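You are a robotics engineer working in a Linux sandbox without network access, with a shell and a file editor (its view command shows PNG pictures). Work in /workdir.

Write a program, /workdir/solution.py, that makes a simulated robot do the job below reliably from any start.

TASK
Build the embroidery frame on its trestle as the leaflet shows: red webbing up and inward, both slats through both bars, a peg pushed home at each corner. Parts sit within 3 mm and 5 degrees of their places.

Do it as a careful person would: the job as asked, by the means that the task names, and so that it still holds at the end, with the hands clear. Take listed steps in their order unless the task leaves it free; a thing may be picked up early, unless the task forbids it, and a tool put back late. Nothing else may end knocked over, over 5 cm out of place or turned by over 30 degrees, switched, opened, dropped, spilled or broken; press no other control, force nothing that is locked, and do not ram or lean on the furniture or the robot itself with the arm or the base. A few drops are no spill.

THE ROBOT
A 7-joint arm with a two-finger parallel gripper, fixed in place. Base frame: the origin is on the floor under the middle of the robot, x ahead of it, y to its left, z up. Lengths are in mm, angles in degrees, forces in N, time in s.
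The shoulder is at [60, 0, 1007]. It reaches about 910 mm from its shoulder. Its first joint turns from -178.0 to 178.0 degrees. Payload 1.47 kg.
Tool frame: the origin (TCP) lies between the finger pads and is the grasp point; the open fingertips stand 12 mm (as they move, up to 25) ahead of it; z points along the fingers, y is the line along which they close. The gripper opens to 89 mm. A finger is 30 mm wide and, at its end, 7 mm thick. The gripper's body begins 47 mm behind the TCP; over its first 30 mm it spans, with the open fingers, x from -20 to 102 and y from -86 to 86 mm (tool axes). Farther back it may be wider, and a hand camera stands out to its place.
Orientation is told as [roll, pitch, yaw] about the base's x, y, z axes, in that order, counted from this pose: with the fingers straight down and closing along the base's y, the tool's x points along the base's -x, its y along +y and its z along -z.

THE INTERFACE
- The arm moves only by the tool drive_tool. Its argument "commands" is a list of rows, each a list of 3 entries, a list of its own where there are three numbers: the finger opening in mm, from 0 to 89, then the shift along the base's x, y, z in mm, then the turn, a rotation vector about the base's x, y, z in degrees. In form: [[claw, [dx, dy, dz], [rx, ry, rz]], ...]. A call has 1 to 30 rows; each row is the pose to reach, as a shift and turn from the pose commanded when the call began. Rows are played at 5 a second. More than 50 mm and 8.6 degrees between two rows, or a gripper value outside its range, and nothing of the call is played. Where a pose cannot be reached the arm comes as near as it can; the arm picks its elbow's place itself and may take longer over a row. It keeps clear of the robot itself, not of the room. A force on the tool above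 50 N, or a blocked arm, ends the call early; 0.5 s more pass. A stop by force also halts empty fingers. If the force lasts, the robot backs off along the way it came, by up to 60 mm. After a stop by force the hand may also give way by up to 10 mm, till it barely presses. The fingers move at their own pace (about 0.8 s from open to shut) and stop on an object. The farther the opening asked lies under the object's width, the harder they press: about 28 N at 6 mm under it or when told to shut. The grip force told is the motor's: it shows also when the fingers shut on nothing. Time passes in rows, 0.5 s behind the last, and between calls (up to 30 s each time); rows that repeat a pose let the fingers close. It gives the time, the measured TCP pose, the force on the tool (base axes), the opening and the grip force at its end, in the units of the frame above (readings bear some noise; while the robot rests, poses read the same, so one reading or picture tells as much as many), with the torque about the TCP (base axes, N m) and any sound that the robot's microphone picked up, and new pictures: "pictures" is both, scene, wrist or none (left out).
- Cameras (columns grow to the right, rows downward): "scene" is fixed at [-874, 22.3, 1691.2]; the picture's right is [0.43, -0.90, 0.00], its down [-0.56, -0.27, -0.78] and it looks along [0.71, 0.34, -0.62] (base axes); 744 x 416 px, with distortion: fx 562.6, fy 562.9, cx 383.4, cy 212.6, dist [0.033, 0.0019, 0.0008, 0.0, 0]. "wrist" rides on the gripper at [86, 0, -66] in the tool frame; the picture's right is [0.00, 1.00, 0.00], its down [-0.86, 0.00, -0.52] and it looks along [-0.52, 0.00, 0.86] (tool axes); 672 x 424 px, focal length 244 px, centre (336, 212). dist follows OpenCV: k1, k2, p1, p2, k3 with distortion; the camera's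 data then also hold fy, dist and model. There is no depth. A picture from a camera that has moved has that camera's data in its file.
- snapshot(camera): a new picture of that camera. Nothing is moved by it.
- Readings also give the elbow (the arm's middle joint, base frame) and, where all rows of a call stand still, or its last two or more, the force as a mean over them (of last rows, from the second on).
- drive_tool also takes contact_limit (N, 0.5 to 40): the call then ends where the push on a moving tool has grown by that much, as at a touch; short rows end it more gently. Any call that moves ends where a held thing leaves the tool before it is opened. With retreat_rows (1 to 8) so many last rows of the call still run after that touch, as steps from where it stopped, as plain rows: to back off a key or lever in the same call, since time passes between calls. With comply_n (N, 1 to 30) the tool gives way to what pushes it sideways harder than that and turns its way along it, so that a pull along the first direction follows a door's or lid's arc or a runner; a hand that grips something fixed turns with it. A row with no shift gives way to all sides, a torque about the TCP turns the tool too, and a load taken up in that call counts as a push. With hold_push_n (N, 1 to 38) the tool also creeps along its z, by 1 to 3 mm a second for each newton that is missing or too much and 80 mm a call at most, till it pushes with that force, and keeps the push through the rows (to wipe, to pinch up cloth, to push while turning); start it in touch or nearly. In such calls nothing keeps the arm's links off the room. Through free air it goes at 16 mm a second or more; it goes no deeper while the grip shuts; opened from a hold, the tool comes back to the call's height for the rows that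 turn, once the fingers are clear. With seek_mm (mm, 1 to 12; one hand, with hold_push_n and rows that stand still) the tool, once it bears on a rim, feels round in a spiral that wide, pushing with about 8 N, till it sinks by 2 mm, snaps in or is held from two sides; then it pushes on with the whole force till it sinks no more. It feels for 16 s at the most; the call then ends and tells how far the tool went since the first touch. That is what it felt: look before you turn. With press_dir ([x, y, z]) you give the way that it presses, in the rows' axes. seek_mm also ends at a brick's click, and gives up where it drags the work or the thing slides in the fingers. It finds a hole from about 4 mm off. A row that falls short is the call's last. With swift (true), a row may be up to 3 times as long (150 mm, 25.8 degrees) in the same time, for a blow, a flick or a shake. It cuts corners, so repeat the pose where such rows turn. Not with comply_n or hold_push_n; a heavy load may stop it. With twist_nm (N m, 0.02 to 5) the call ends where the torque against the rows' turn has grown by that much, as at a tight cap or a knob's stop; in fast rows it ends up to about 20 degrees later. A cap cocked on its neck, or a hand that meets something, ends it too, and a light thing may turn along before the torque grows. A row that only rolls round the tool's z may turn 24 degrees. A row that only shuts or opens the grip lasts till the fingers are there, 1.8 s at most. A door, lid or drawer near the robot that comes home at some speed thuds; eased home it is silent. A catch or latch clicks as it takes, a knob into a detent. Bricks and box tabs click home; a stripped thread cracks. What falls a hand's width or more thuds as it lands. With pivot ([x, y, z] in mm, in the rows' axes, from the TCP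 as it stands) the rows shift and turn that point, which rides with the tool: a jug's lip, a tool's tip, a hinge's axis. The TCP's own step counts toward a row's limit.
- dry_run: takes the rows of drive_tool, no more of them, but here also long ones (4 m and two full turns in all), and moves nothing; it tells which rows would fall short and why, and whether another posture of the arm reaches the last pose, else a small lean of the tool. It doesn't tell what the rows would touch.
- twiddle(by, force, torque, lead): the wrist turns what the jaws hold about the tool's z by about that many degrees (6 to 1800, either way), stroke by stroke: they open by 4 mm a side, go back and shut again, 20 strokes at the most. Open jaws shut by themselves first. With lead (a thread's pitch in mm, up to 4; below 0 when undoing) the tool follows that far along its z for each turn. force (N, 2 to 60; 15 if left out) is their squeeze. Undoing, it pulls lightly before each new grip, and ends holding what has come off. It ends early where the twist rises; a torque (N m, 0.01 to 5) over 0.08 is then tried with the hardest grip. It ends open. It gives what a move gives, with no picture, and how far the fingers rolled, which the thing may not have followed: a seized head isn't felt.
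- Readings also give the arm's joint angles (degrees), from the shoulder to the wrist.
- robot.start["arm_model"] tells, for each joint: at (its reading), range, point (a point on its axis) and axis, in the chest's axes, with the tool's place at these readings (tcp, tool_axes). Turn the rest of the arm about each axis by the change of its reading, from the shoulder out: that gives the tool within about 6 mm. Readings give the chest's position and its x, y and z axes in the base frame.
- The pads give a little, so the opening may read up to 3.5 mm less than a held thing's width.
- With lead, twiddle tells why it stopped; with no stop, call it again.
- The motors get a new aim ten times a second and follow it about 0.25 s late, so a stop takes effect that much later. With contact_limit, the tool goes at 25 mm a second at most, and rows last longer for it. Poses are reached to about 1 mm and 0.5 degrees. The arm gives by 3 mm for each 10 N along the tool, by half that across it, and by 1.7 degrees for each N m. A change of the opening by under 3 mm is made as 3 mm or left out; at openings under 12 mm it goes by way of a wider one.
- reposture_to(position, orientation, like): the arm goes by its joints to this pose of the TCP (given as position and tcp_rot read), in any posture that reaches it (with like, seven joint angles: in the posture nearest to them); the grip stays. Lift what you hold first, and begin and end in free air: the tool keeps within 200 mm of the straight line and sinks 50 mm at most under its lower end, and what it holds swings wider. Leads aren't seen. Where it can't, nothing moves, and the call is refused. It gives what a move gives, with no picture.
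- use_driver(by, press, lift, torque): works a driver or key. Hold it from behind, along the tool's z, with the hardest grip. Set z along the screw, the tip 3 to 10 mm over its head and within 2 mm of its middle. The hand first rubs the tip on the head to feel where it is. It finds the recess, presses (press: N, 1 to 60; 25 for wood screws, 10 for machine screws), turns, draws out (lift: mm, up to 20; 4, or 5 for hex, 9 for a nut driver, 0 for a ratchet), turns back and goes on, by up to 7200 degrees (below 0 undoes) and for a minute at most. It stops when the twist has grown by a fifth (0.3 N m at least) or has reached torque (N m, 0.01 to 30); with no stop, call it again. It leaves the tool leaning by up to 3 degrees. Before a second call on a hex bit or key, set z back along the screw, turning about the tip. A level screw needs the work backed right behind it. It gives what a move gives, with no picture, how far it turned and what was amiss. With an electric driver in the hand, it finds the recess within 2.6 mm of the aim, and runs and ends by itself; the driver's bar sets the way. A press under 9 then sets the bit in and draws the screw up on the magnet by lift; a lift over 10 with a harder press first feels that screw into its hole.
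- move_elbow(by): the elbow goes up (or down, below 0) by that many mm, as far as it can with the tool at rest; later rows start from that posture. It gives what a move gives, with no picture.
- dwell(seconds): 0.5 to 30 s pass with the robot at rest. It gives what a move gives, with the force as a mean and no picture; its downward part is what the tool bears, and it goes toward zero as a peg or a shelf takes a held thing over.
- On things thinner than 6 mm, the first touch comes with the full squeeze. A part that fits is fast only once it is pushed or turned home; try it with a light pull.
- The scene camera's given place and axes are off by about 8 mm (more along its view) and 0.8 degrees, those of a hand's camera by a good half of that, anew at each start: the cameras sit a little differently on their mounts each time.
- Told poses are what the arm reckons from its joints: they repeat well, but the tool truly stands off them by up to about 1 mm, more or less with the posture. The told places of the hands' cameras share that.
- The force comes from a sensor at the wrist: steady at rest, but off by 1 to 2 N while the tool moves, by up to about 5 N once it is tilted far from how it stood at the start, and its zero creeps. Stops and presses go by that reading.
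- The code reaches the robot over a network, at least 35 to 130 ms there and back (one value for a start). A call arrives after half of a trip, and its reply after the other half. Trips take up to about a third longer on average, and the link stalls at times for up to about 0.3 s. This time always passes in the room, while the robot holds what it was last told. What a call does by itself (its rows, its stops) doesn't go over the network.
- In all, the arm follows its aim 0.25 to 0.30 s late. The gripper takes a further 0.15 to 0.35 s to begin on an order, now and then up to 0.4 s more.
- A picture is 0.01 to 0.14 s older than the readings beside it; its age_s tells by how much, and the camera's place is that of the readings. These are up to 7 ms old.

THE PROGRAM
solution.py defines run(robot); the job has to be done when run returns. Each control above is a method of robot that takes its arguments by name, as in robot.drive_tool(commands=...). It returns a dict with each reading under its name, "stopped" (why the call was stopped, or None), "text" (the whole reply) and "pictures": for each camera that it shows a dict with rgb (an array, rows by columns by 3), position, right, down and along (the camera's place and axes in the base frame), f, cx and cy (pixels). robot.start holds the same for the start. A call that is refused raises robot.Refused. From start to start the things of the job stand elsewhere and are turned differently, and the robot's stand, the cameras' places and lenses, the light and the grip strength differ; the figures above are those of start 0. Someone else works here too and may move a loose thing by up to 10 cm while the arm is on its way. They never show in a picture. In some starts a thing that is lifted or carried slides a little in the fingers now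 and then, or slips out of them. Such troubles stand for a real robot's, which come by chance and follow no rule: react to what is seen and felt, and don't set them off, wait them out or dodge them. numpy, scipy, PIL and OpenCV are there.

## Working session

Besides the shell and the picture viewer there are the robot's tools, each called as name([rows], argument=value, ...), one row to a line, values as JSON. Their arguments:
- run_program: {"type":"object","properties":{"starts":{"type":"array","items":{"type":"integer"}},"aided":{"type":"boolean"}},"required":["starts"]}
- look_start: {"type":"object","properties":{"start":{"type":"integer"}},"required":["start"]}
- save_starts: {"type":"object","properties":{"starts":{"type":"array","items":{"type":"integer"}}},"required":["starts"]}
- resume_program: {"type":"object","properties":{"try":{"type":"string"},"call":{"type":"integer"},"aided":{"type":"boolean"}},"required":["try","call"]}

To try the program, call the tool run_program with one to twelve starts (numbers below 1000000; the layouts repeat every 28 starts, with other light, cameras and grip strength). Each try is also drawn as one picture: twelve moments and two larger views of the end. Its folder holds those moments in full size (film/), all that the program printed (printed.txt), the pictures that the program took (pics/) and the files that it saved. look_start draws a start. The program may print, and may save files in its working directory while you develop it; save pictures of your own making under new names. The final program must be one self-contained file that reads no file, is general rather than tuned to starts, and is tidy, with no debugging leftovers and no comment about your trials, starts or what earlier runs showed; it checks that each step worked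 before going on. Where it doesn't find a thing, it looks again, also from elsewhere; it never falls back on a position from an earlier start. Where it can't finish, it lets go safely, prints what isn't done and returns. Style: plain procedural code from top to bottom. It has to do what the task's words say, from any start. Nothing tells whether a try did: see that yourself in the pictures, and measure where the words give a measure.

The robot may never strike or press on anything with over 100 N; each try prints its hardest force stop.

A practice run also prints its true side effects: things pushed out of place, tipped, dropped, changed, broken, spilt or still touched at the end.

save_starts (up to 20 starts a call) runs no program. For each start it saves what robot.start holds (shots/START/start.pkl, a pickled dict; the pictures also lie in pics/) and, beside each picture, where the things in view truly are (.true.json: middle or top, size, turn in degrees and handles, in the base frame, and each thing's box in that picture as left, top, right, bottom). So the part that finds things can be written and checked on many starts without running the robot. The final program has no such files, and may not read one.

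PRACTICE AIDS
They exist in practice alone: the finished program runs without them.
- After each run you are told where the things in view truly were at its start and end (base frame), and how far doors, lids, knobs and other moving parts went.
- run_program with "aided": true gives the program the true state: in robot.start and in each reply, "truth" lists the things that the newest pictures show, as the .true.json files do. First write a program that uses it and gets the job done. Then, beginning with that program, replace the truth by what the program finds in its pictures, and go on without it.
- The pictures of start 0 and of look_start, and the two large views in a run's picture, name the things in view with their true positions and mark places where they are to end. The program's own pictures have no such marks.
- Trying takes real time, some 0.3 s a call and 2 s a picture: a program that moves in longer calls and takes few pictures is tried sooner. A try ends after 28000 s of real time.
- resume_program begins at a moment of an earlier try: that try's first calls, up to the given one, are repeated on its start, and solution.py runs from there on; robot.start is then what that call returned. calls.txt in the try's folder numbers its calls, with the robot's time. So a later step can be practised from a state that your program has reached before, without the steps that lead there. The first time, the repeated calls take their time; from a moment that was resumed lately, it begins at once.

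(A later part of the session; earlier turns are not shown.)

```bash
cd /workdir; sed -n 1,425p solution.py
```

```text
"""Builds the embroidery frame on its trestle: two bars, two slats, four pegs.

Parts are found by fitting their outlines in the hand camera's pictures. Poses
are 4x4 matrices; lengths are in mm and angles in degrees.
"""
import contextlib
import itertools

import cv2
import numpy as np
from scipy.spatial import ConvexHull
from scipy.spatial.transform import Rotation

S = {}  # what is known about the robot and the room during a run


# ---------------------------------------------------------------- poses

def shift(x=0.0, y=0.0, z=0.0):
    T = np.eye(4)
    T[:3, 3] = x, y, z
    return T


def turn(x=0.0, y=0.0, z=0.0):
    T = np.eye(4)
    T[:3, :3] = Rotation.from_rotvec([x, y, z], degrees=True).as_matrix()
    return T


def inv(T):
    return np.linalg.inv(T)


def apply(T, points):
    return np.asarray(points, float) @ T[:3, :3].T + T[:3, 3]


def rotvec(R):
    return Rotation.from_matrix(R[:3, :3]).as_rotvec(degrees=True)


def heading(v):
    return np.degrees(np.arctan2(v[1], v[0]))


def apart(A, B):
    """Distance and angle between two poses."""
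    return np.linalg.norm(A[:3, 3] - B[:3, 3]), np.linalg.norm(rotvec(inv(A) @ B))


DOWN = turn(y=180)  # the tool with its fingers straight down


# ---------------------------------------------------------------- shapes

def box(xs, ys, zs):
    return np.array(list(itertools.product(xs, ys, zs)), float)


def rings(profile, x=0.0, y=0.0):
    """Circles about a line along z, one for each (radius, height)."""
    a = np.linspace(0, 2 * np.pi, 24, endpoint=False)
    return np.array([[x + r * np.cos(t), y + r * np.sin(t), z] for r, z in profile for t in a])


# A shape is a list of convex pieces: (corners, colour key, facing). The key
# weighs red, green and blue so that the piece reads higher than what is around
# it. A mark on a surface has the direction it faces; a solid piece has None.
WOOD, DARK, BRIGHT, HOLE, RED, TEAL = np.array(
    [[1, 0, -1], [.3, -.3, -.7], [0, .3, .5], [-1, 0, 1], [1, -1.3, .3], [-2.4, 1.2, .75]], np.float32)
UP = np.array([0, 0, 1.0])
SIDES = (-1, 1)

BAR_X, SLAT_Y = 110.0, 100.0  # the corners, from the trestle's middle
SEAT, BAR_HALF = 34.0, 14.0  # the pockets' floor over the table; half a bar's thickness
LEVEL = SEAT + BAR_HALF  # the bars' and slats' middle over the table
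PEG_HEAD = 16.0  # the height of a peg's head

BAR_NAMES = {-1: "left bar", 1: "right bar"}
SLAT_NAMES = {-1: "near slat", 1: "far slat"}
PEG_NAMES = {(-1, -1): "near left peg", (1, -1): "near right peg", (-1, 1): "far left peg", (1, 1): "far right peg"}

TRESTLE = (
    [(box((-134.6, 134.6), (128 * j, 158 * j), (0, SEAT)), DARK, None) for j in SIDES]
    + [(box((87.5 * i, 132.6 * i), (128 * j, 158.3 * j), (SEAT, 44)), DARK, None)
       for i in SIDES for j in SIDES]
    + [(box((48 * i, 72 * i), (-130, 130), (0, 12)), DARK, None) for i in SIDES]
    + [(rings([(4.5, 13.3)], 60 * i, 70 * j), BRIGHT, UP) for i in SIDES for j in SIDES])
BAR = (
    [(box((-14, 14), (-150, 150), (-14, 14)), WOOD, None),
     (box((-4, 23), (-80, 80), (14, 15)), RED, None)]
    + [(rings([(3.4, 14 * k)], 0, SLAT_Y * j), HOLE, UP * k) for j in SIDES for k in SIDES]
    + [(box([14 * i], SLAT_Y * j + np.array([-12.5, 12.5]), (-4, 4)), HOLE, np.array([i, 0, 0]))
       for i in SIDES for j in SIDES])
SLAT = (
    [(np.vstack([box((-144, 144), (-12, 12), (-3.5, 3.5)),
                 box((-150, 150), (-9, 9), (-1.5, 1.5))]), WOOD, None)]
    + [(rings([(3.4, 3.5)], x * i), HOLE, UP) for x in (50, 80, 110) for i in SIDES])
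BLOCK = [(box((-25, 25), (-90, 90), (-15, 15)), DARK, None)]
TABLE = [(box((-1500, 1500), (-1500, 1500), (-100, 0)), None, None)]
LEAFLET = [(box((-210, 210), (0, 12), (0, 300)), None, None)]
# A peg's origin is the middle of its head; z runs from its point to its head.
PEG = [(rings([(4, 8), (7.3, 4.5), (7.3, -8)]), TEAL, None),
       (rings([(2.9, -8), (2.9, -37), (1, -42)]), TEAL, None)]
SHAPES = {"bar": BAR, "slat": SLAT, "peg": PEG, "block": BLOCK}


def upright(T):
    return T[2, 2] > 0.8


def finger_tip(gap):
    """How far the fingertips stand ahead of the TCP at this opening."""
    return np.interp(gap, [0, 15, 30, 45, 60, 75, 89], [24.3, 24.6, 24.3, 23, 20.6, 17, 12])


# A finger's stretches, from its tip back: half its width, its thickness, and where the stretch begins and ends.
FINGER = [(15, 7.5, 0, 12), (15, 10, 12, 24), (15, 14, 24, 45), (19, 20, 43, 95), (13, 29, 45, 53), (13, 42, 53, 95)]


def fingers(gap):
    """Both fingers as a shape in the tool frame."""
    tip, half = finger_tip(gap), gap / 2
    return [(box((-x, x), (half * j, (half + thick) * j), (tip - back, tip - front)), None, None)
            for x, thick, front, back in FINGER for j in SIDES]


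PALM = [(box((-20, 38), (-32, 32), (-70, -46)), None, None)]  # as far as it shows in the hand's pictures
# The rest of the hand in the tool frame: camera, palm, body and wrist.
HAND = [(box(*ranges), None, None) for ranges in [
    ((60, 102), (-62, 62), (-90, -47)), ((-20, 70), (-35, 35), (-90, -47)),
    ((-40, 40), (-60, 60), (-150, -77)), ((-46, 46), (-46, 46), (-295, -150))]]


def blocks(things):
    """The boxes round all pieces of things, a list of (pose, shape).

    Each box is a matrix that maps the cube from -1 to 1 onto it.
    """
    return np.array([T @ shift(*(corners.min(0) + corners.max(0)) / 2) @ np.diag([*np.ptp(corners, axis=0) / 2, 1])
                     for T, shape in things for corners, _, facing in shape if facing is None])


def clearance(first, second):
    """The least gap between two sets of boxes; below zero where they overlap."""
    a, b = np.broadcast_arrays(first[:, None, :3].swapaxes(2, 3), second[None, :, :3].swapaxes(2, 3))
    sides = np.concatenate([a[:, :, :3], b[:, :, :3]], 2)
    crossed = np.cross(a[:, :, :3, None], b[:, :, None, :3]).reshape(*a.shape[:2], 9, 3)
    axes = np.concatenate([sides, crossed + 1e-6], 2)
    axes /= np.linalg.norm(axes, axis=3, keepdims=True)
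    between = abs(axes @ (a - b)[:, :, 3, :, None])[..., 0]
    return (between - abs(axes @ sides.swapaxes(2, 3)).sum(3)).max(2).min()


# ---------------------------------------------------------------- pictures

def make_view(picture, tool=None, gap=0.0):
    """A picture with its colours scaled so that the table reads grey."""
    rgb = picture["rgb"].astype(np.float32)
    pixels = cv2.resize(rgb, None, fx=0.125, fy=0.125, interpolation=cv2.INTER_AREA).reshape(-1, 3)
    grey = pixels[(np.ptp(pixels, axis=1) < 0.2 * pixels.mean(1))
                  & (pixels.mean(1) > 0.5 * np.percentile(pixels.mean(1), 70))]
    told = shift(*picture["position"])
    told[:3, :3] = Rotation.from_matrix(
        np.array([picture["right"], picture["down"], picture["along"]]).T).as_matrix()
    return {"rgb": rgb / np.median(grey if len(grey) else pixels, axis=0), "told": told,
            "f": picture["f"], "centre": np.array([picture["cx"], picture["cy"]]) - 0.5,
            "tool": tool, "gap": gap}


def camera(view):
    return view["told"] if view["tool"] is None else view["told"] @ S["mount"]


def project(view, T, points):
    """Where points given in the frame T show in the picture."""
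    c = apply(inv(camera(view)) @ T, points)
    return c[..., :2] / np.maximum(c[..., 2:], 1.0) * view["f"] + view["centre"]


def on_plane(view, pixels, z):
    """The points at height z that these pixels show."""
    C = camera(view)
    rays = np.c_[(pixels - view["centre"]) / view["f"], np.ones(len(pixels))] @ C[:3, :3].T
    return C[:3, 3] + rays * ((z - C[2, 3]) / np.minimum(rays[:, 2:], -1e-3))


def sample(image, pixels, outside=0.0):
    pixels = pixels.astype(np.float32)
    return cv2.remap(image, pixels[..., 0], pixels[..., 1], cv2.INTER_LINEAR,
                     borderMode=cv2.BORDER_CONSTANT, borderValue=outside)


def paint(mask, view, T, corners):
    """Marks in the mask where a convex piece shows."""
    c = apply(inv(camera(view)) @ T, corners)
    front, back = c[c[:, 2] > 10][:, None], c[c[:, 2] <= 10]
    cuts = back + (front - back) * (10 - back[:, 2:]) / (front - back)[..., 2:]
    c = np.vstack([front[:, 0], cuts.reshape(-1, 3)])
    if len(c):
        pixels = np.round(c[:, :2] / c[:, 2:] * view["f"] + view["centre"])
        cv2.fillConvexPoly(mask, cv2.convexHull(pixels.astype(np.int32)), 1)


def hidden(view, covers=()):
    """The pixels hidden by the hand and by covers, a list of (pose, shape)."""
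    mask = np.zeros(view["rgb"].shape[:2], np.uint8)
    own = [] if view["tool"] is None else [(view["tool"], fingers(view["gap"]) + PALM)]
    for T, shape in own + list(covers):
        for corners, _, _ in shape:
            paint(mask, view, T, corners)
    mask[[0, -1]] = mask[:, [0, -1]] = 1
    return cv2.dilate(mask, np.ones((5, 5), np.uint8))


def colours(view):
    """Masks of the pixels that have each material's colour."""
    if "colours" not in view:
        r, g, b = cv2.split(cv2.GaussianBlur(view["rgb"], (0, 0), 0.8) + 0.02)
        red = r > 2.2 * g
        wood = (r > 1.22 * b) & (r > 1.04 * g) & (r - b > 0.07) & ~red
        view["colours"] = {
            "red": red & (r > 0.3), "pale": wood & (g > 0.65), "dark": wood & (g < 0.75),
            "part": red & (r > 0.3) | wood & (g > 0.5),
            "teal": (g > 1.3 * r) & (b > 1.2 * r) & (b > 0.8 * g) & (b < 1.35 * g) & (g - r > 0.05),
            "paper": (r > 1.03 * b) & (b > 0.85) & ~wood}
    return view["colours"]


# ---------------------------------------------------------------- finding things

def confirmed(view, colour, T, points):
    """For each of the points in the frame T: 1 if it shows in this colour, -1 if not, 0 if the hand hides it."""
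    if "hand" not in view:
        view["hand"] = hidden(view)
    votes = (2 * colours(view)[colour].astype(np.float32) - 1) * (view["hand"] == 0)
    return sample(votes, project(view, T, points).reshape(-1, points.shape[-2], 2)).reshape(points.shape[:-1])


def search(view, frame, reach, layers, angles, count=1, cell=3.0, covers=()):
    """The best flat placements of a pattern within reach (x, y) of a frame.

    Each layer is (colour, height, rectangles); a rectangle is (x range, y range,
    weight). Gives (score, pose) pairs, best first; a perfect match scores 1.
    """
    span = max(np.hypot(np.abs(xs).max(), np.abs(ys).max()) for _, _, rs in layers for xs, ys, _ in rs)
    k = int(span / cell) + 1
    nx, ny = int(reach[0] / cell), int(reach[1] / cell)
    x, y = np.meshgrid(np.arange(-nx - k, nx + k + 1) * cell, np.arange(-ny - k, ny + k + 1) * cell)
    seen = 1 - hidden(view, covers).astype(np.float32)
    maps = []
    for colour, z, _ in layers:
        pixels = project(view, frame, np.dstack([x, y, np.full_like(x, z)]))
        maps.append(sample((colours(view)[colour] - 0.3).astype(np.float32) * seen, pixels) + 0.3)
    u, v = np.meshgrid(np.arange(-k, k + 1) * cell, np.arange(-k, k + 1) * cell)
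    best = np.full((2 * ny + 1, 2 * nx + 1), -1.0)
    best_angle = np.zeros_like(best)
    for angle in angles:
        c, s = np.cos(np.radians(angle)), np.sin(np.radians(angle))
        score = full = 0.0
        for image, (_, _, rectangles) in zip(maps, layers):
            kernel = np.zeros(u.shape, np.float32)
            for xs, ys, weight in rectangles:
                inside = np.minimum(np.ptp(xs) / 2 - abs(c * u + s * v - np.mean(xs)),
                                    np.ptp(ys) / 2 - abs(c * v - s * u - np.mean(ys)))
                kernel += weight * np.clip(inside / cell + 0.5, 0, 1)
            score = score + cv2.matchTemplate(image, kernel, cv2.TM_CCORR)
            full += kernel[kernel > 0].sum()
        best_angle[score / full > best] = angle
        best = np.maximum(best, score / full)
    found = []
    x, y = x[k:-k, k:-k], y[k:-k, k:-k]
    xs, ys, _ = layers[0][2][0]
    for _ in range(count):
        i = np.unravel_index(best.argmax(), best.shape)
        T = shift(x[i], y[i]) @ turn(z=best_angle[i])
        found.append((best[i], frame @ T))
        local = apply(inv(T), np.dstack([x, y, 0 * x]))
        best[(abs(local[..., 0]) < 0.7 * np.ptp(xs)) & (abs(local[..., 1]) < 0.7 * np.ptp(ys))] = -1
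    return found


def rim(corners, eye):
    """Evenly spread points on a convex piece's outline as seen from eye, and its direction at each."""
    hull = ConvexHull(corners)
    lit = hull.equations @ [*eye, 1] > 0
    face, k = np.nonzero(lit[:, None] & ~lit[hull.neighbors])
    if not len(face):
        return np.zeros((2, 0, 3))
    starts = corners[hull.simplices[face, (k + 1) % 3]]
    sides = corners[hull.simplices[face, (k + 2) % 3]] - starts
    lengths = np.linalg.norm(sides, axis=1)
    ends = np.cumsum(lengths)
    count = int(np.clip(ends[-1] / 2.5, 24, 260))
    at = (np.arange(count) + 0.5) * ends[-1] / count
    i = np.searchsorted(ends, at)
    directions = sides[i] / lengths[i, None]
    return starts[i] + directions * (lengths[i] - ends[i] + at)[:, None], directions


def behind(points, eye, corners):
    """Which of the points a convex piece hides from the eye."""
    faces = ConvexHull(corners).equations
    start, end = faces @ [*eye, 1] + 0.3, points @ faces[:, :3].T + faces[:, 3] + 0.3
    crossing = start / (start - end + 1e-9)
    return np.where(end < start, crossing, 0).max(1) < np.where(end > start, crossing, 1).min(1).clip(None, 1)


def outline(view, T, shape, mask):
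    """Points on a shape's visible outline, with their pixels, outward normals, keys, sizes and pieces."""
    to_camera = inv(camera(view)) @ T
    eye = inv(to_camera)[:3, 3]
    rows = [np.zeros((0, 12))]
    for piece, (corners, key, facing) in enumerate(shape):
        ray = eye - corners.mean(0)
        if facing is not None and ray @ facing < 0.3 * np.linalg.norm(ray):
            continue
        points, directions = rim(corners if facing is None else np.vstack([corners, corners - 0.01 * facing]), eye)
        ahead = apply(to_camera, points)[:, 2] > 30
        if not ahead.any():
            continue
        points, directions = points[ahead], directions[ahead]
        pixels = project(view, T, points)
        along = project(view, T, points + 0.1 * directions) - pixels
        normals = along[:, ::-1] * [1, -1] / (np.linalg.norm(along, axis=1, keepdims=True) + 1e-9)
        inward = project(view, T, points + 0.01 * (corners.mean(0) - points)) - pixels
        normals *= -np.sign((normals * inward).sum(1))[:, None]
        blocked, keep = mask.copy(), np.ones(len(points), bool)
        for other, _, other_facing in shape:
            if other is not corners and facing is None and other_facing is None:
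                if key is RED:
                    keep &= ~behind(points, eye, other)
                else:
                    paint(blocked, view, T, other)
        if key is TEAL:  # a peg may stand in a hole, or lean on something
            for P, solid in [(P, BLOCK) for P in S["loose"]["block"]] + list(S["built"].values()):
                if solid is not PEG:
                    keep &= ~behind(points, eye, apply(inv(T) @ P, solid[0][0]))
        keep &= sample(blocked, (pixels + normals)[None], 1)[0] == 0
        size = 99 if facing is None else np.ptp(pixels, axis=0).min() / 2
        rows.append(np.c_[points, pixels, normals, np.tile([*key, size, piece], (len(points), 1))][keep])
    rows = np.vstack(rows)
    return rows[:, :3], rows[:, 3:5], rows[:, 5:7], rows[:, 7:10], rows[:, 10], rows[:, 11]


def shows(view, T, shape, covers):
    """Whether enough of a shape's outline can show in the picture to measure its pose."""
    return len(outline(view, T, shape, hidden(view, covers))[0]) > 16


def edges(view, pixels, normals, keys, reach):
    """How far along each normal the picture's edge lies, and how strong it is."""
    steps = np.arange(-reach - 1.5, reach + 1.6, 0.5)
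    line = pixels[:, None] + normals[:, None] * steps[:, None]
    across = (normals[:, ::-1] * [1, -1])[:, None]
    rgb = sum(sample(view["rgb"], line + across * t) for t in (-1, 0, 1)) / 3
    profile = (rgb * keys[:, None]).sum(2) / (0.25 + 0.75 * rgb.mean((1, 2)))[:, None]
    slope = profile[:, :-4] + profile[:, 1:-3] - profile[:, 3:-1] - profile[:, 4:]
    steps = steps[2:-2]
    peak = (slope[:, 1:-1] >= slope[:, :-2]) & (slope[:, 1:-1] > slope[:, 2:])
    i = (slope[:, 1:-1] * peak * np.exp(-(steps[1:-1] / reach) ** 2)).argmax(1)
    n = np.arange(len(i))
    a, b, c = slope[n, i], slope[n, i + 1], slope[n, i + 2]
    return steps[i + 1] + 0.25 * (c - a) / np.maximum(2 * b - a - c, 1e-6), b * peak[n, i] / 2


def fit(views, shape, T, leeway, reach=6, covers=(), calibrate=False):
    """Moves a shape from the pose T until its outline lies on the pictures' edges.

    leeway tells how far it may plausibly be off, in its own frame: three shifts
    and three turns. With calibrate, the camera's mount is fitted as well. Gives
    the pose and the share of the visible outline that was matched, with small
    pieces counting as much as large ones.
    """
    prior = np.r_[leeway, [10, 10, 10, 1, 1, 1] if calibrate else [1e-4] * 6, 0.3] ** -2.0
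    moved, share = np.zeros(13), 0.0
    masks = [hidden(view, covers) for view in views]
    for width in [w for w in (16, 16, 10, 10, 6, 6, 4, 4, 3, 2, 2, 2) if w <= reach]:
        J, offset, strength, piece = [np.zeros((0, 13))], [], [], []
        for view, mask in zip(views, masks):
            points, pixels, normals, keys, size, pieces = outline(view, T, shape, mask)
            use = size > 0.6 * width
            if not use.any():
                continue
            points, pixels, normals = points[use], pixels[use], normals[use]
            d, s = edges(view, pixels, normals, keys[use], width)
            to_camera = inv(camera(view)) @ T
            c = apply(to_camera, points)
            g = np.c_[normals, -(normals * c[:, :2]).sum(1) / c[:, 2]] * view["f"] / c[:, 2:]
            h = g @ to_camera[:3, :3]
            J.append(np.c_[h, np.radians(np.cross(points, h)), -g, -np.radians(np.cross(c, g)), d * 0 + 1])
            offset += list(d - moved[12])
            strength += list(s)
            piece += list(pieces[use])
        J, offset, strength, piece = np.vstack(J), np.array(offset), np.array(strength), np.array(piece, int)
        if len(J) < 12:
            return T, 0.0
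        step = np.zeros(13)
        for scale in np.array([1, 0.5, 0.3, 0.2, 0.2]) * width:
            weight = np.clip((strength - 0.04) / 0.15, 0, 1) / (1 + ((offset - J @ step) / scale) ** 2) ** 2
            step = np.linalg.solve(J.T @ (J * weight[:, None]) + np.diag(prior),
                                   J.T @ (weight * offset) - prior * moved)
        moved += step
        T = T @ shift(*step[:3]) @ turn(*step[3:6])
        if calibrate:
            S["mount"] = S["mount"] @ shift(*step[6:9]) @ turn(*step[9:12])
        share = np.average((abs(offset - J @ step) < 1.2) & (strength > 0.05),
                           weights=1 / np.maximum(np.bincount(piece)[piece], 24))
    return T, share


def best_fit(views, shape, poses, leeway, enough=0.85, **options):
    """The fit from the first of these poses, unless it is poor and another does clearly better."""
    best = fit(views, shape, poses[0], leeway, **options)
    needed = best[1] + 0.08
    for T in poses[1:]:
        if best[1] < enough:
            result = fit(views, shape, T, leeway, **options)
            if result[1] > needed:
                best, needed = result, result[1]
    return best


# ---------------------------------------------------------------- the arm
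```

```bash
cd /workdir && sed -n 425,955p solution.py
```

```text
# ---------------------------------------------------------------- the arm

class Mishap(Exception):
    """Something went otherwise than planned, so the step has to begin anew."""


# The robot's own column and mast, which the hand and its load keep off.
MAST = np.array([-105.0, 150.0])
BODY = [(box((-25, 145), (-85, 85), (0, 1100)), None, None),
        (box(MAST[0] + [-35, 35], MAST[1] + [-35, 35], (0, 2000)), None, None)]


def note(reply):
    """Keeps the readings of a reply."""
    T = shift(*reply["position"])
    T[:3, :3] = Rotation.from_euler("xyz", reply["tcp_rot"], degrees=True).as_matrix()
    S.update(tool=T @ DOWN, gap=reply["finger_gap"], joints=np.array(reply["joint angles"], float),
             force=np.array(reply["ft_force"], float))
    if S["held"] and (S["gap"] < S["held"]["width"] - 3 or "left the tool" in str(reply["stopped"])):
        kind, S["held"] = S["held"]["kind"], None
        raise Mishap("the %s has slipped out of the fingers" % kind)
    return reply


def chain(angles):
    """The tool's pose and each joint's point and axis, for rows of joint angles."""
    arm = S["arm"]
    T = np.tile(np.eye(4), (len(angles), 1, 1))
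    points, axes = [], []
    for i, (point, axis) in enumerate(zip(arm["point"], arm["axis"])):
        points.append(T[:, :3, :3] @ point + T[:, :3, 3])
        axes.append(T[:, :3, :3] @ axis)
        step = np.tile(np.eye(4), (len(angles), 1, 1))
        step[:, :3, :3] = Rotation.from_rotvec(np.outer(angles[:, i] - arm["at"][i], axis), degrees=True).as_matrix()
        step[:, :3, 3] = point - step[:, :3, :3] @ point
        T = T @ step
    return T @ arm["tool"], np.stack(points, 1), np.stack(axes, 1)


def postures(T):
    """The postures in which the tool has pose T, as (strain, joint angles), easiest first."""
    arm = S["arm"]
    wrist = apply(T, [0, 0, -247]) - arm["point"][0]
    if np.linalg.norm(wrist) > 722:
        return []
    q = np.array([[heading(wrist) - 0.6 * swivel, 30, swivel, 90, roll, 60, spin]
                  for swivel in (-35, 0, 30, 60) for roll in (-110, 0, 110) for spin in (-120, 0, 120)])
    freedom = np.array([1, 1, 0.3, 1, 1, 1, 1])[:, None]
    low, high = arm["range"].T
    for _ in range(30):
        pose, points, axes = chain(q)
        askew = Rotation.from_matrix(T[:3, :3] @ pose[:, :3, :3].swapaxes(1, 2)).as_rotvec()
        error = np.c_[T[:3, 3] - pose[:, :3, 3], 200 * askew]
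        J = np.concatenate([np.cross(axes, pose[:, None, :3, 3] - points), 200 * axes], 2)
        K = J * freedom
        step = (freedom * K @ np.linalg.solve(K.swapaxes(1, 2) @ K + 60 * np.eye(6), error[..., None]))[..., 0]
        q = q + np.degrees(step) / np.maximum(1, abs(step).max(1, keepdims=True) / 0.5)
        q = np.clip((q + 180) % 360 - 180, np.where(low < -170, -180, low), np.where(low < -170, 180, high))
    links = points[:, [1, 3, 4], :2]
    along = np.linspace(links[:, :-1], links[:, 1:], 8)
    mast = np.linalg.norm(along - MAST, axis=3).min((0, 2))
    room = np.minimum(q - low, high - q).min(1)
    agility = np.linalg.svd(J, compute_uv=False)[:, -1]
    strain = ((np.maximum(0, 25 - room) / 10) ** 2 + (np.maximum(0, 125 - mast) / 20) ** 2
              + (np.maximum(0, 70 - agility) / 20) ** 2 + (q[:, 2] / 60) ** 2 + (q[:, 4] / 150) ** 2)
    usable = ((np.linalg.norm(error, axis=1) < 1) & (room > 4) & (q[:, 3] > 31) & (mast > 70) & (agility > 15)
              & (points[:, 4, 2] > S["frame"][2, 3] + 135))
    found = []
    for i in np.argsort(strain):
        if usable[i] and all(abs(q[i] - other).max() > 8 for _, other in found):
            found.append((strain[i], q[i]))
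    return found


def obstacles(but=None):
    """Boxes round everything known in the room, but for the part with this pose."""
    loose = [(T, SHAPES[kind]) for kind, poses in S["loose"].items() for T in poses]
    return blocks([(T, shape) for T, shape in S["fixed"] + list(S["built"].values()) + loose
                   if but is None or apart(T, but)[0] > 1])


def above_table(room):
    """These boxes without the table, for when the fingertips may touch it."""
    return room[room[:, 2, 3] > S["frame"][2, 3]]


def hand(gap):
    """Boxes round the hand in the tool frame."""
    return blocks([(np.eye(4), HAND + fingers(gap))])


def hand_clearance(poses, room):
    """How far the hand and its load stay from the room with the tool at each of these poses."""
    own = hand(S["gap"])
    if S["held"]:
        own = np.vstack([own, blocks([(S["held"]["pose"], S["held"]["shape"])])])
    return np.array([clearance(T @ own, room) for T in poses])


def path_clearance(angles):
    """How far the forearm, the hand and its load stay from the room in each posture."""
    room, (poses, points, _) = obstacles(), chain(angles)
    forearms = [np.array([shift(*point) @ np.diag([50, 50, 50, 1]) for point in np.linspace(p[3], p[4], 4)[2:]])
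                for p in points]
    return np.minimum(hand_clearance(poses, room), [clearance(forearm, room[len(BODY):]) for forearm in forearms])


def wide_enough(gaps):
    """Whether a way with these gaps is safe: it is nowhere much tighter than at its ends."""
    return gaps[-1] > 5 and gaps.min() > min(35, gaps[0] - 4, gaps[-1] - 4)


def bend(angles):
    """How far the tool strays from a straight line through these postures; a dip counts fourfold."""
    points = chain(angles)[0][:, :3, 3]
    line = np.linspace(points[0], points[-1], len(points))
    return max(np.linalg.norm(points - line, axis=1).max(), 4 * (line[:, 2].min() - points[:, 2].min()))


def reposture(q):
    """Takes the arm to this posture, or a like one in which the tool has the same pose."""
    T = chain(q[None])[0][0]
    turned = Rotation.from_matrix((T @ inv(DOWN))[:3, :3]).as_euler("xyz", degrees=True)
    reply = note(S["robot"].reposture_to(position=T[:3, 3].tolist(), orientation=turned.tolist(), like=q.tolist()))
    if reply["stopped"]:
        raise Mishap("the arm was stopped on its way: %s" % reply["stopped"])


def pinned(q, places):
    """Postures near the rows of q that have the tool at these places."""
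    for _ in range(8):
        pose, points, axes = chain(q)
        J, miss = np.cross(axes, pose[:, None, :3, 3] - points), places - pose[:, :3, 3]
        q = q + np.degrees(J @ np.linalg.solve(J.swapaxes(1, 2) @ J + 100 * np.eye(3), miss[..., None]))[..., 0]
    return np.clip(q, *(S["arm"]["range"] + [5, -5]).T)


def route(goal, count, raised, low):
    """The postures between which the arm goes to the posture goal in so many legs."""
    stops = np.linspace(S["joints"], goal, count + 1)
    places = apply(inv(S["frame"]), chain(stops)[0][:, :3, 3])
    if low:  # straight, but away from the table's edge
        places = np.linspace(places[0], places[-1], count + 1) + raised * UP
        places[:, 1] = np.clip(places[:, 1], -40, 70)
    else:
        places[:, 2] = np.maximum(places[:, 2], places[[0, -1], 2].mean() + raised)
    stops[1:-1] = pinned(stops, apply(S["frame"], places))[1:-1]
    return stops


def follow(leg, gently):
    """Takes the arm along a row of postures; in several steps, if the way is much bent or has to be gentle."""
    ends = leg[[0, -1]]
    steps = max(np.ptp(ends, axis=0).max() / 13, apart(*chain(ends)[0])[0] / 45) if gently else bend(leg) / 90
    for q in np.linspace(*ends, 2 + int(steps))[1:-1]:
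        with contextlib.suppress(S["robot"].Refused):  # near its mast, the arm passes places where it won't stop
            reposture(q)
    reposture(ends[1])


def go_by_joints(T):
    """Takes the tool to pose T by its joints, if there is a way that is clear of the room.

    A peg rolls far when it is dropped, so it is carried low and slowly.
    """
    goals = sorted(postures(T), key=lambda goal: goal[0] + abs(goal[1] - S["joints"]).max() / 150)
    gently = S["held"] is not None and S["held"]["kind"] == "peg"
    routes = [(5, raised, True) for raised in (0, 20, 45) if gently]
    routes += [(count, raised, False) for count, raised in ((1, 0), (2, 30), (3, 30), (3, 80), (4, 120), (4, 220))]
    for (count, raised, low), (_, goal) in itertools.product(routes, goals[:5]):
        stops = route(goal, count, raised, low)
        legs = np.linspace(stops[:-1], stops[1:], 4 + 16 // count, axis=1)
        if max(map(bend, legs)) < 165 and wide_enough(path_clearance(np.vstack(legs))):
            with contextlib.suppress(S["robot"].Refused):
                for leg in legs:
                    follow(leg, gently)
                return True
    return False


def go_straight(T):
    """Takes the tool to pose T in a straight line, if that is clear of the room."""
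    start = S["tool"]
    way, swing = T[:3, 3] - start[:3, 3], rotvec(inv(start) @ T)
    poses = [shift(*way * t) @ start @ turn(*swing * t) for t in np.linspace(0, 1, 20)]
    return (np.linalg.norm(swing) < 70 and any(strain < 4 for strain, _ in postures(T))
            and wide_enough(hand_clearance(poses, obstacles())) and move(T, limit=10, step=5))


def try_travel(T):
    """Takes the tool to pose T, if need be by way of a roomier place. Tells whether it got there."""
    if go_by_joints(T) or go_straight(T):
        return True
    x, y, z = S["tool"][:3, 3] - S["arm"]["point"][0]
    outward = np.clip(480 / np.hypot(x, y), 0.8, 1.4) - 1
    go_straight(shift(x * outward, y * outward, 40 - z) @ S["tool"])
    return go_by_joints(T) or go_straight(T)


def travel(T):
    if not try_travel(T):
        raise Mishap("the arm finds no clear way")


def move(T, limit=None, step=30.0):
    """Moves the tool straight to T; with a limit, till it meets that force. Tells whether it arrived."""
    way, swing = T[:3, 3] - S["tool"][:3, 3], rotvec(T @ inv(S["tool"]))
    count = int(min(30, 1 + max(np.linalg.norm(way) / step, np.linalg.norm(swing) / 7)))
    rows = [[S["claw"], (way * t).tolist(), (swing * t).tolist()] for t in np.arange(1, count + 1) / count]
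    reply = note(S["robot"].drive_tool(commands=rows, **({"contact_limit": limit} if limit else {})))
    if reply["stopped"] and not limit:
        raise Mishap("the arm was stopped: %s" % reply["stopped"])
    return not reply["stopped"] and apart(T, S["tool"])[0] < 3


def rise(height):
    move(shift(z=height) @ S["tool"])


def withdraw(gap):
    """Opens the fingers, draws them back and lifts the hand over everything on the table."""
    set_claw(min(89, gap))
    if S["tool"][2, 2] > -0.9:
        move(S["tool"] @ shift(z=-30), step=10)
    rise(max(0, S["frame"][2, 3] + 150 - S["tool"][2, 3]))


def set_claw(gap):
    """Opens or shuts the fingers; whatever they held is let go."""
    S.update(claw=float(gap), held=None)
    note(S["robot"].drive_tool(commands=[[S["claw"], [0, 0, 0], [0, 0, 0]]]))


def look():
    """A picture from the hand's camera, taken once the arm has come to rest."""
    reply = note(S["robot"].drive_tool(commands=[[S["claw"], [0, 0, 0], [0, 0, 0]]], pictures="wrist"))
    return make_view(reply["pictures"]["wrist"], S["tool"], S["gap"])


def easiest(plans, best=np.inf, choice=None):
    """The fault and details of the best plan that the arm can carry out, if that beats the one given.

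    Each plan is (fault, tool poses, details); the poses' strain adds to its fault.
    """
    strains = {}
    for fault, poses, details in sorted(plans, key=lambda plan: plan[0]):
        for T in poses:
            if fault < best:
                key = T.round(1).tobytes()
                if key not in strains:
                    strains[key] = min([strain for strain, _ in postures(T)], default=np.inf)
                fault += strains[key]
        if fault < best:
            best, choice = fault, details
    return best, choice


def learn_arm(start):
    """Keeps the arm's joints and their ranges, in the base frame."""
    model, chest = start["arm_model"], np.array(start["chest position"])
    tool = shift(*chest + model["tcp"])
    tool[:3, :3] = Rotation.from_matrix(np.array(model["tool_axes"]).T).as_matrix()
    S["arm"] = {"at": np.array(model["at"]), "range": np.array(model["range"]), "tool": tool,
                "point": chest + model["point"],
                "axis": np.array(model["axis"]) / np.linalg.norm(model["axis"], axis=1, keepdims=True)}


# ---------------------------------------------------------------- looking round

TRESTLE_PATTERN = [
    ("dark", 25, [((-132, 132), (128 * j, 158 * j), 1) for j in SIDES]
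     + [((-132, 132), (165 * j, 185 * j), -0.5) for j in SIDES]),
    ("dark", 8, [((48 * i, 72 * i), (-128, 128), 1) for i in SIDES] + [((-40, 40), (-110, 110), -0.5)])]
# For each kind of part: its pattern, the angles to try, and the heights at which its middle may lie.
PATTERNS = {
    "bar": ([("pale", 28, [((-14, 14), (-150, 150), 1), ((-3, 14), (-80, 80), -1)]
              + [((-14, 14), (155 * j, 175 * j), -1) for j in SIDES]),
             ("red", 29, [((-3, 23), (-80, 80), 1)])], np.arange(0, 360, 3), [14]),
    "slat": ([("pale", 15, [((-150, 150), (-12, 12), 1)]
               + [((-150, 150), (17 * j, 29 * j), -0.7) for j in SIDES])], np.arange(0, 180, 3), [15.5, 3.5]),
    "block": ([("dark", 25, [((-25, 25), (-90, 90), 1)]
                + [((42 * i, 55 * i), (-90, 90), -1) for i in SIDES])], np.arange(0, 180, 5), [15])}
ANY_PART_PATTERN = [("part", 20, [((-150, 150), (-11, 11), 1)]
                     + [((-150, 150), (24 * j, 36 * j), -0.3) for j in SIDES]
                     + [((165 * i, 190 * i), (-11, 11), -1) for i in SIDES])]
# Places of the camera over the trestle's frame from which all of the table is seen.
OVERVIEW = (30, -90, 480)
LOOKOUTS = [(330, -60, 380), (0, -170, 280), (0, 70, 330), (440, 20, 300), (250, 80, 300), (-250, -60, 400)]
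ROUNDS = {"bar": [OVERVIEW] + LOOKOUTS, "slat": [OVERVIEW] + LOOKOUTS[::-1], "peg": LOOKOUTS + [OVERVIEW]}


def tool_pose(point, yaw, tilt=0.0):
    """The tool at a point, with its camera toward the heading yaw and raised by tilt."""
    return shift(*point) @ turn(z=yaw - 180) @ turn(y=tilt) @ DOWN


def bearing(point):
    return heading(point[:3] - S["arm"]["point"][0])


def place_camera(eye, yaw=None):
    """Takes the camera to this point or near it, looking down. Tells whether it got there."""
    yaw = bearing(eye) if yaw is None else yaw
    room, own, plans = obstacles(), hand(S["gap"]), []
    for tilt, aside, (out, left) in itertools.product(
            (31, 20, 8), (0, -30, 30, -60, 60), ((0, 0), (-60, 0), (60, 0), (-130, 0), (0, -90), (60, -170))):
        T = tool_pose(eye + apply(turn(z=bearing(eye)), [out, left, 0]), yaw + aside, tilt) @ shift(*-S["lens"])
        free = clearance(T @ own, room)
        fault = (31 - tilt) / 10 + abs(aside) / 40 + np.hypot(out, left) / 12 + max(0, 60 - free) / 10
        plans += [(fault, [T], T)] if free > 20 else []
    for _ in range(5):
        T = easiest(plans)[1]
        if T is None:
            break
        if try_travel(T):
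            return True
        plans = [plan for plan in plans if apart(plan[2], T)[0] > 55]
    return False


def look_from(eye, yaw=None):
    if not place_camera(eye, yaw):
        raise Mishap("the camera can't get to its viewpoint")
    return look()


def find_leaflet(view):
    """The leaflet, standing on its lower edge and leaning back."""
    paper = cv2.morphologyEx(colours(view)["paper"].astype(np.uint8), cv2.MORPH_OPEN, np.ones((3, 3)))
    paper = cv2.morphologyEx(paper, cv2.MORPH_CLOSE, np.ones((7, 7)))
    v, u = np.indices(paper.shape).reshape(2, -1)
    place = apply(inv(S["frame"]), on_plane(view, np.c_[u, v], S["frame"][2, 3])).reshape(*paper.shape, 3)
    paper[(place[..., 1] < 100) | (abs(place[..., 0]) > 550)] = 0
    patches = cv2.findContours(paper, cv2.RETR_EXTERNAL, cv2.CHAIN_APPROX_SIMPLE)[0]
    for patch in sorted(patches, key=cv2.contourArea)[-1:]:
        u, v = cv2.approxPolyDP(cv2.convexHull(patch), 8, True)[:, 0].T
        corners = place[v, u]
        for a, b in sorted(zip(corners, np.roll(corners, 1, 0)), key=lambda edge: edge[0][1] + edge[1][1]):
            if 360 < np.linalg.norm(a - b) < 460 and abs(a - b)[0] > abs(a - b)[1]:
                return S["frame"] @ shift(*(a + b) / 2) @ turn(z=(heading(a - b) + 90) % 180 - 90) @ turn(x=-26)
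    return None


def find_trestle():
    """Finds the trestle and the leaflet, and learns how the camera sits on the hand."""
    shoulder = S["arm"]["point"][0]
    table = shoulder[2] - 267  # a first guess: level with the robot's foot
    S["frame"], S["mount"] = shift(z=table), np.eye(4)
    S["fixed"] = [(np.eye(4), BODY), (S["frame"], TABLE)]
    scene = make_view(S["robot"].start["pictures"]["scene"])
    v, u = np.nonzero(colours(scene)["red"] | colours(scene)["pale"])
    points = on_plane(scene, np.c_[u, v], table + 20)
    points = points[np.linalg.norm(points - shoulder, axis=1) < 900]
    toward = bearing(np.median(points, axis=0) if len(points) else S["tool"][:3, 3])
    for aside in (0, 35, -35, -75, 70):
        ahead = shift(shoulder[0], shoulder[1], table) @ turn(z=np.clip(toward + aside, -60, 110) - 90)
        views = [look_from(apply(ahead, [0, 450, 480]))]
        score, T = search(views[0], ahead @ shift(y=530), (400, 300), TRESTLE_PATTERN,
                          np.arange(-90, 90, 3), cell=5)[0]
        T, share = fit(views, TRESTLE, T, [10, 10, 20, 0.1, 0.1, 3], reach=10)
        if score > 0.6 and share > 0.5:
            break
    else:
        raise Mishap("the trestle is nowhere to be seen")
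    S["frame"] = T = T @ turn(z=180 if apply(inv(T), shoulder)[1] > 0 else 0)
    yaw = heading(T[:3, 0])
    views.append(look_from(apply(T, OVERVIEW), yaw + 90))
    leaflet = find_leaflet(views[-1])
    # A leaflet that isn't made out is given all the room behind the trestle.
    leaflets = [T @ shift(x, 160) @ turn(x=-26) for x in (-100, 60)] if leaflet is None else [leaflet]
    S["fixed"] = [(np.eye(4), BODY), (T, TABLE), (T, TRESTLE)] + [(pose, LEAFLET) for pose in leaflets]
    set_claw(0)
    for point, side in (((-10, -10, 170), 180), ((10, -10, 150), 0), ((0, 0, 110), 90)):
        travel(S["frame"] @ tool_pose(point, side))
        views.append(look())
        T, share = fit(views, TRESTLE, T, [10, 10, 15, 0.02, 0.02, 3], reach=16, calibrate=True)
        S["frame"] = T
    # A light touch between the rails tells the table's height.
    move(T @ tool_pose((0, 0, finger_tip(0) + 12), 90))
    views.append(look())
    if move(shift(z=-30) @ S["tool"], limit=3, step=1.5):
        raise Mishap("the table isn't where it seems to be")
    T = shift(z=S["tool"][2, 3] - finger_tip(0) - T[2, 3]) @ T
    rise(110)
    T, share = fit(views, TRESTLE, T, [3, 3, 0.02, 0.02, 0.02, 1], reach=10, calibrate=True)
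    if share < 0.6:
        raise Mishap("the trestle's place isn't certain")
    S["frame"] = T
    S["fixed"][1:3] = [(T, TABLE), (T, TRESTLE)]
    S["found"] = True


def find_parts(view, kind):
    """The loose bars, slats or blocks that a picture shows lying flat, the right way up."""
    layers, angles, heights = PATTERNS[kind]
    taken = S["fixed"][3:] + list(S["built"].values()) + (S["fixed"][2:3] if kind == "block" else [])
    # Once a grasp has failed, a doubtful match is left to a closer look.
    found, enough = [], 0.45 if kind == "block" else 0.7 if S["failed"] else 0.58
    for score, T in search(view, S["frame"] @ shift(x=60), (560, 280), layers, angles, 3, 4.0, taken):
        if score < 0.55:
            break
        guesses = [T @ shift(z=z) for z in heights]
        T, share = best_fit([view], SHAPES[kind], guesses, [8, 8, 1, 0.3, 0.3, 3], 0.95, reach=6)
        if share > enough:
            found.append(T)
    return found


def webbing_seen(views, T):
    """How well the pictures bear out the webbing of a bar with pose T."""
    spots = box((-2, 4, 10, 16, 21), np.linspace(-72, 72, 10), [14.5])
    return sum(confirmed(view, "red", T, spots)[~behind(spots, (inv(T) @ camera(view))[:3, 3], BAR[0][0])].sum()
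               for view in views)


def find_fallen(view, kind):
    """A bar or slat that lies askew, rolled over or on other things; it is looked at from two sides."""
    table = S["frame"][2, 3]
    known = S["fixed"][3:] + list(S["built"].values()) + [
        (T, SHAPES[other]) for other in ("bar", "slat") for T in S["loose"][other]]
    for score, T in search(view, S["frame"] @ shift(x=60), (560, 280), ANY_PART_PATTERN,
                           np.arange(0, 180, 3), 2, 4.0, known):
        if score < 0.4:
            break
        views = [look_from(apply(T, [0, 110 * side, 310])) for side in SIDES]
        middles = [on_plane(view, project(view, T, [[along, 0, 20]]), table + z)[0]
                   for along in (0, -22, 22) for z in (15, 40, 65)]
        guesses = [shift(*middle) @ turn(z=heading(T[:3, 0])) for middle in middles]
        if kind == "slat":
            guesses = [P @ turn(x=roll) for roll in (0, -40, 40) for P in guesses]
            T, share = best_fit(views, SLAT, guesses, [15, 10, 15, 10, 8, 3], reach=16, covers=known)
            # Pictures tell little of a slat's roll, so it counts as level unless they speak against that.
            level = T @ turn(x=heading([T[2, 2], -T[2, 1]]))
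            level = fit(views, SLAT, level, [3, 3, 3, 0.05, 2, 1], reach=4, covers=known)
            T, share = level if level[1] > share - 0.04 else (T, share)
        else:
            guesses, leeway = [P @ turn(z=90) for P in guesses], [10, 15, 15, 8, 12, 3]
            T, _ = best_fit(views, BAR[:1], guesses, leeway, reach=16, covers=known)
            T = max((T @ turn(y=roll) @ turn(z=end) for roll in (0, 90, 180, 270) for end in (0, 180)),
                    key=lambda P: webbing_seen(views, P))
            T, share = fit(views, BAR, T, leeway, covers=known)
            share *= share > 0.85 or webbing_seen(views, T) > 3
        if share > 0.55:
            return [T]
    return []


def peg_leeway(T):
    """How far a resting peg may be off, in its own frame."""
    return [3, 3, 1, 2, 2, 0.01] if abs(T[2, 2]) > 0.8 else [3, 0.4, 3, 1.5, 10, 0.01]


def peg_poses(heads, pitch):
    """Poses of a peg with its head at one of these points, pointing all ways; a pitch of -90 stands it up."""
    turns = [turn(z=yaw) @ turn(x=90 + pitch) for yaw in range(0, 360, 8)]
    return np.concatenate([shift(*head) @ np.array(turns) for head in heads])


def likeliest_peg(views, poses):
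    """Of these poses, the one in which the pictures best bear out a peg."""
    spots = np.vstack([np.outer(np.linspace(-38, 4, 15), UP), box((-4, 4), (-4, 4), (-4, 3))])
    spots = np.array([apply(T, spots) for T in poses])
    return poses[sum(confirmed(view, "teal", np.eye(4), spots).sum(1) for view in views).argmax()]


def find_pegs(view):
    """The loose pegs that a picture shows, lying or standing in a hole, the clearest first."""
    placed = [thing for name, thing in S["built"].items() if name in PEG_NAMES.values()]
    teal = colours(view)["teal"] & (hidden(view, S["fixed"][3:] + placed) == 0)
    teal, found = cv2.morphologyEx(teal.astype(np.uint8), cv2.MORPH_CLOSE, np.ones((3, 3))), []
    holes = [apply(T, [0, y, 32]) for T in S["loose"]["block"] for y in (-67.5, -22.5, 22.5, 67.5)]
    for _ in range(12):
        depth = cv2.GaussianBlur(cv2.distanceTransform(teal, cv2.DIST_L2, 5), (0, 0), 1)
        pixel = np.array(np.unravel_index(depth.argmax(), depth.shape)[::-1])
        head = on_plane(view, pixel[None], S["frame"][2, 3] + 7.5)[0]
        scale = view["f"] / apply(inv(camera(view)), head)[2]
        if depth.max() < max(0.9, 2.5 * scale):
            break
        standing = [hole for hole in holes if np.linalg.norm(project(view, np.eye(4), hole) - pixel) < 9 * scale]
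        T = shift(*standing[0]) if standing else likeliest_peg([view], peg_poses([head], 0))
        x, y, _ = apply(inv(S["frame"]), head)
        if depth.max() < 14 * scale and abs(x) < 650 and -215 < y < 400:
            found.append(fit([view], PEG, T, peg_leeway(T), reach=4))
        teal[hidden(view, [(T, PEG)]) > 0] = 0
        cv2.circle(teal, pixel.tolist(), int(1.5 * depth.max()) + 2, 0, -1)
    return [T for T, share in sorted(found, key=lambda result: -result[1]) if share > 0.3]


def missing():
    """The parts that are not in their places yet, in the leaflet's order."""
    return [name for names in (BAR_NAMES, SLAT_NAMES, PEG_NAMES) for name in names.values() if name not in S["built"]]


def mark_built(name, place, shape):
    S["built"][name] = (S["frame"] @ place, shape)
    S["begun"].discard(name)


def add_loose(kind, poses):
    """Notes these parts, unless they are known already."""
    for T in poses:
        long = {"bar": 1, "slat": 0, "peg": 2}[kind]
        if all(np.linalg.norm(np.delete((inv(old) @ T)[:3, 3], long)) > 12 or apart(old, T)[0] > 40
               for old in S["loose"][kind]):
            S["loose"][kind].append(T)


def survey(kind):
    """Looks over the table, from one place after another, till the loose parts of this kind are found."""
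    loose = S["loose"]
    loose.update(bar=[], slat=[], peg=[])
    wanted = {other: sum(name.endswith(other) for name in missing()) for other in ("bar", "slat")}
    set_claw(89)
    for eye in ROUNDS[kind]:
        if not place_camera(apply(S["frame"], eye), heading(S["frame"][:3, 1])):
            continue
        view = look()
        loose["block"] = find_parts(view, "block")[:1] or loose["block"]
        add_loose("peg", find_pegs(view))
        for other in wanted:
            if len(loose[other]) < wanted[other]:
                add_loose(other, find_parts(view, other))
        if len(loose[kind]) < wanted.get(kind, 0):
            add_loose(kind, find_fallen(view, kind))
        if len(loose[kind]) >= wanted.get(kind, 1):
            break
    if not loose[kind]:
        raise Mishap("no loose %s is to be seen" % kind)
    return loose[kind]
```

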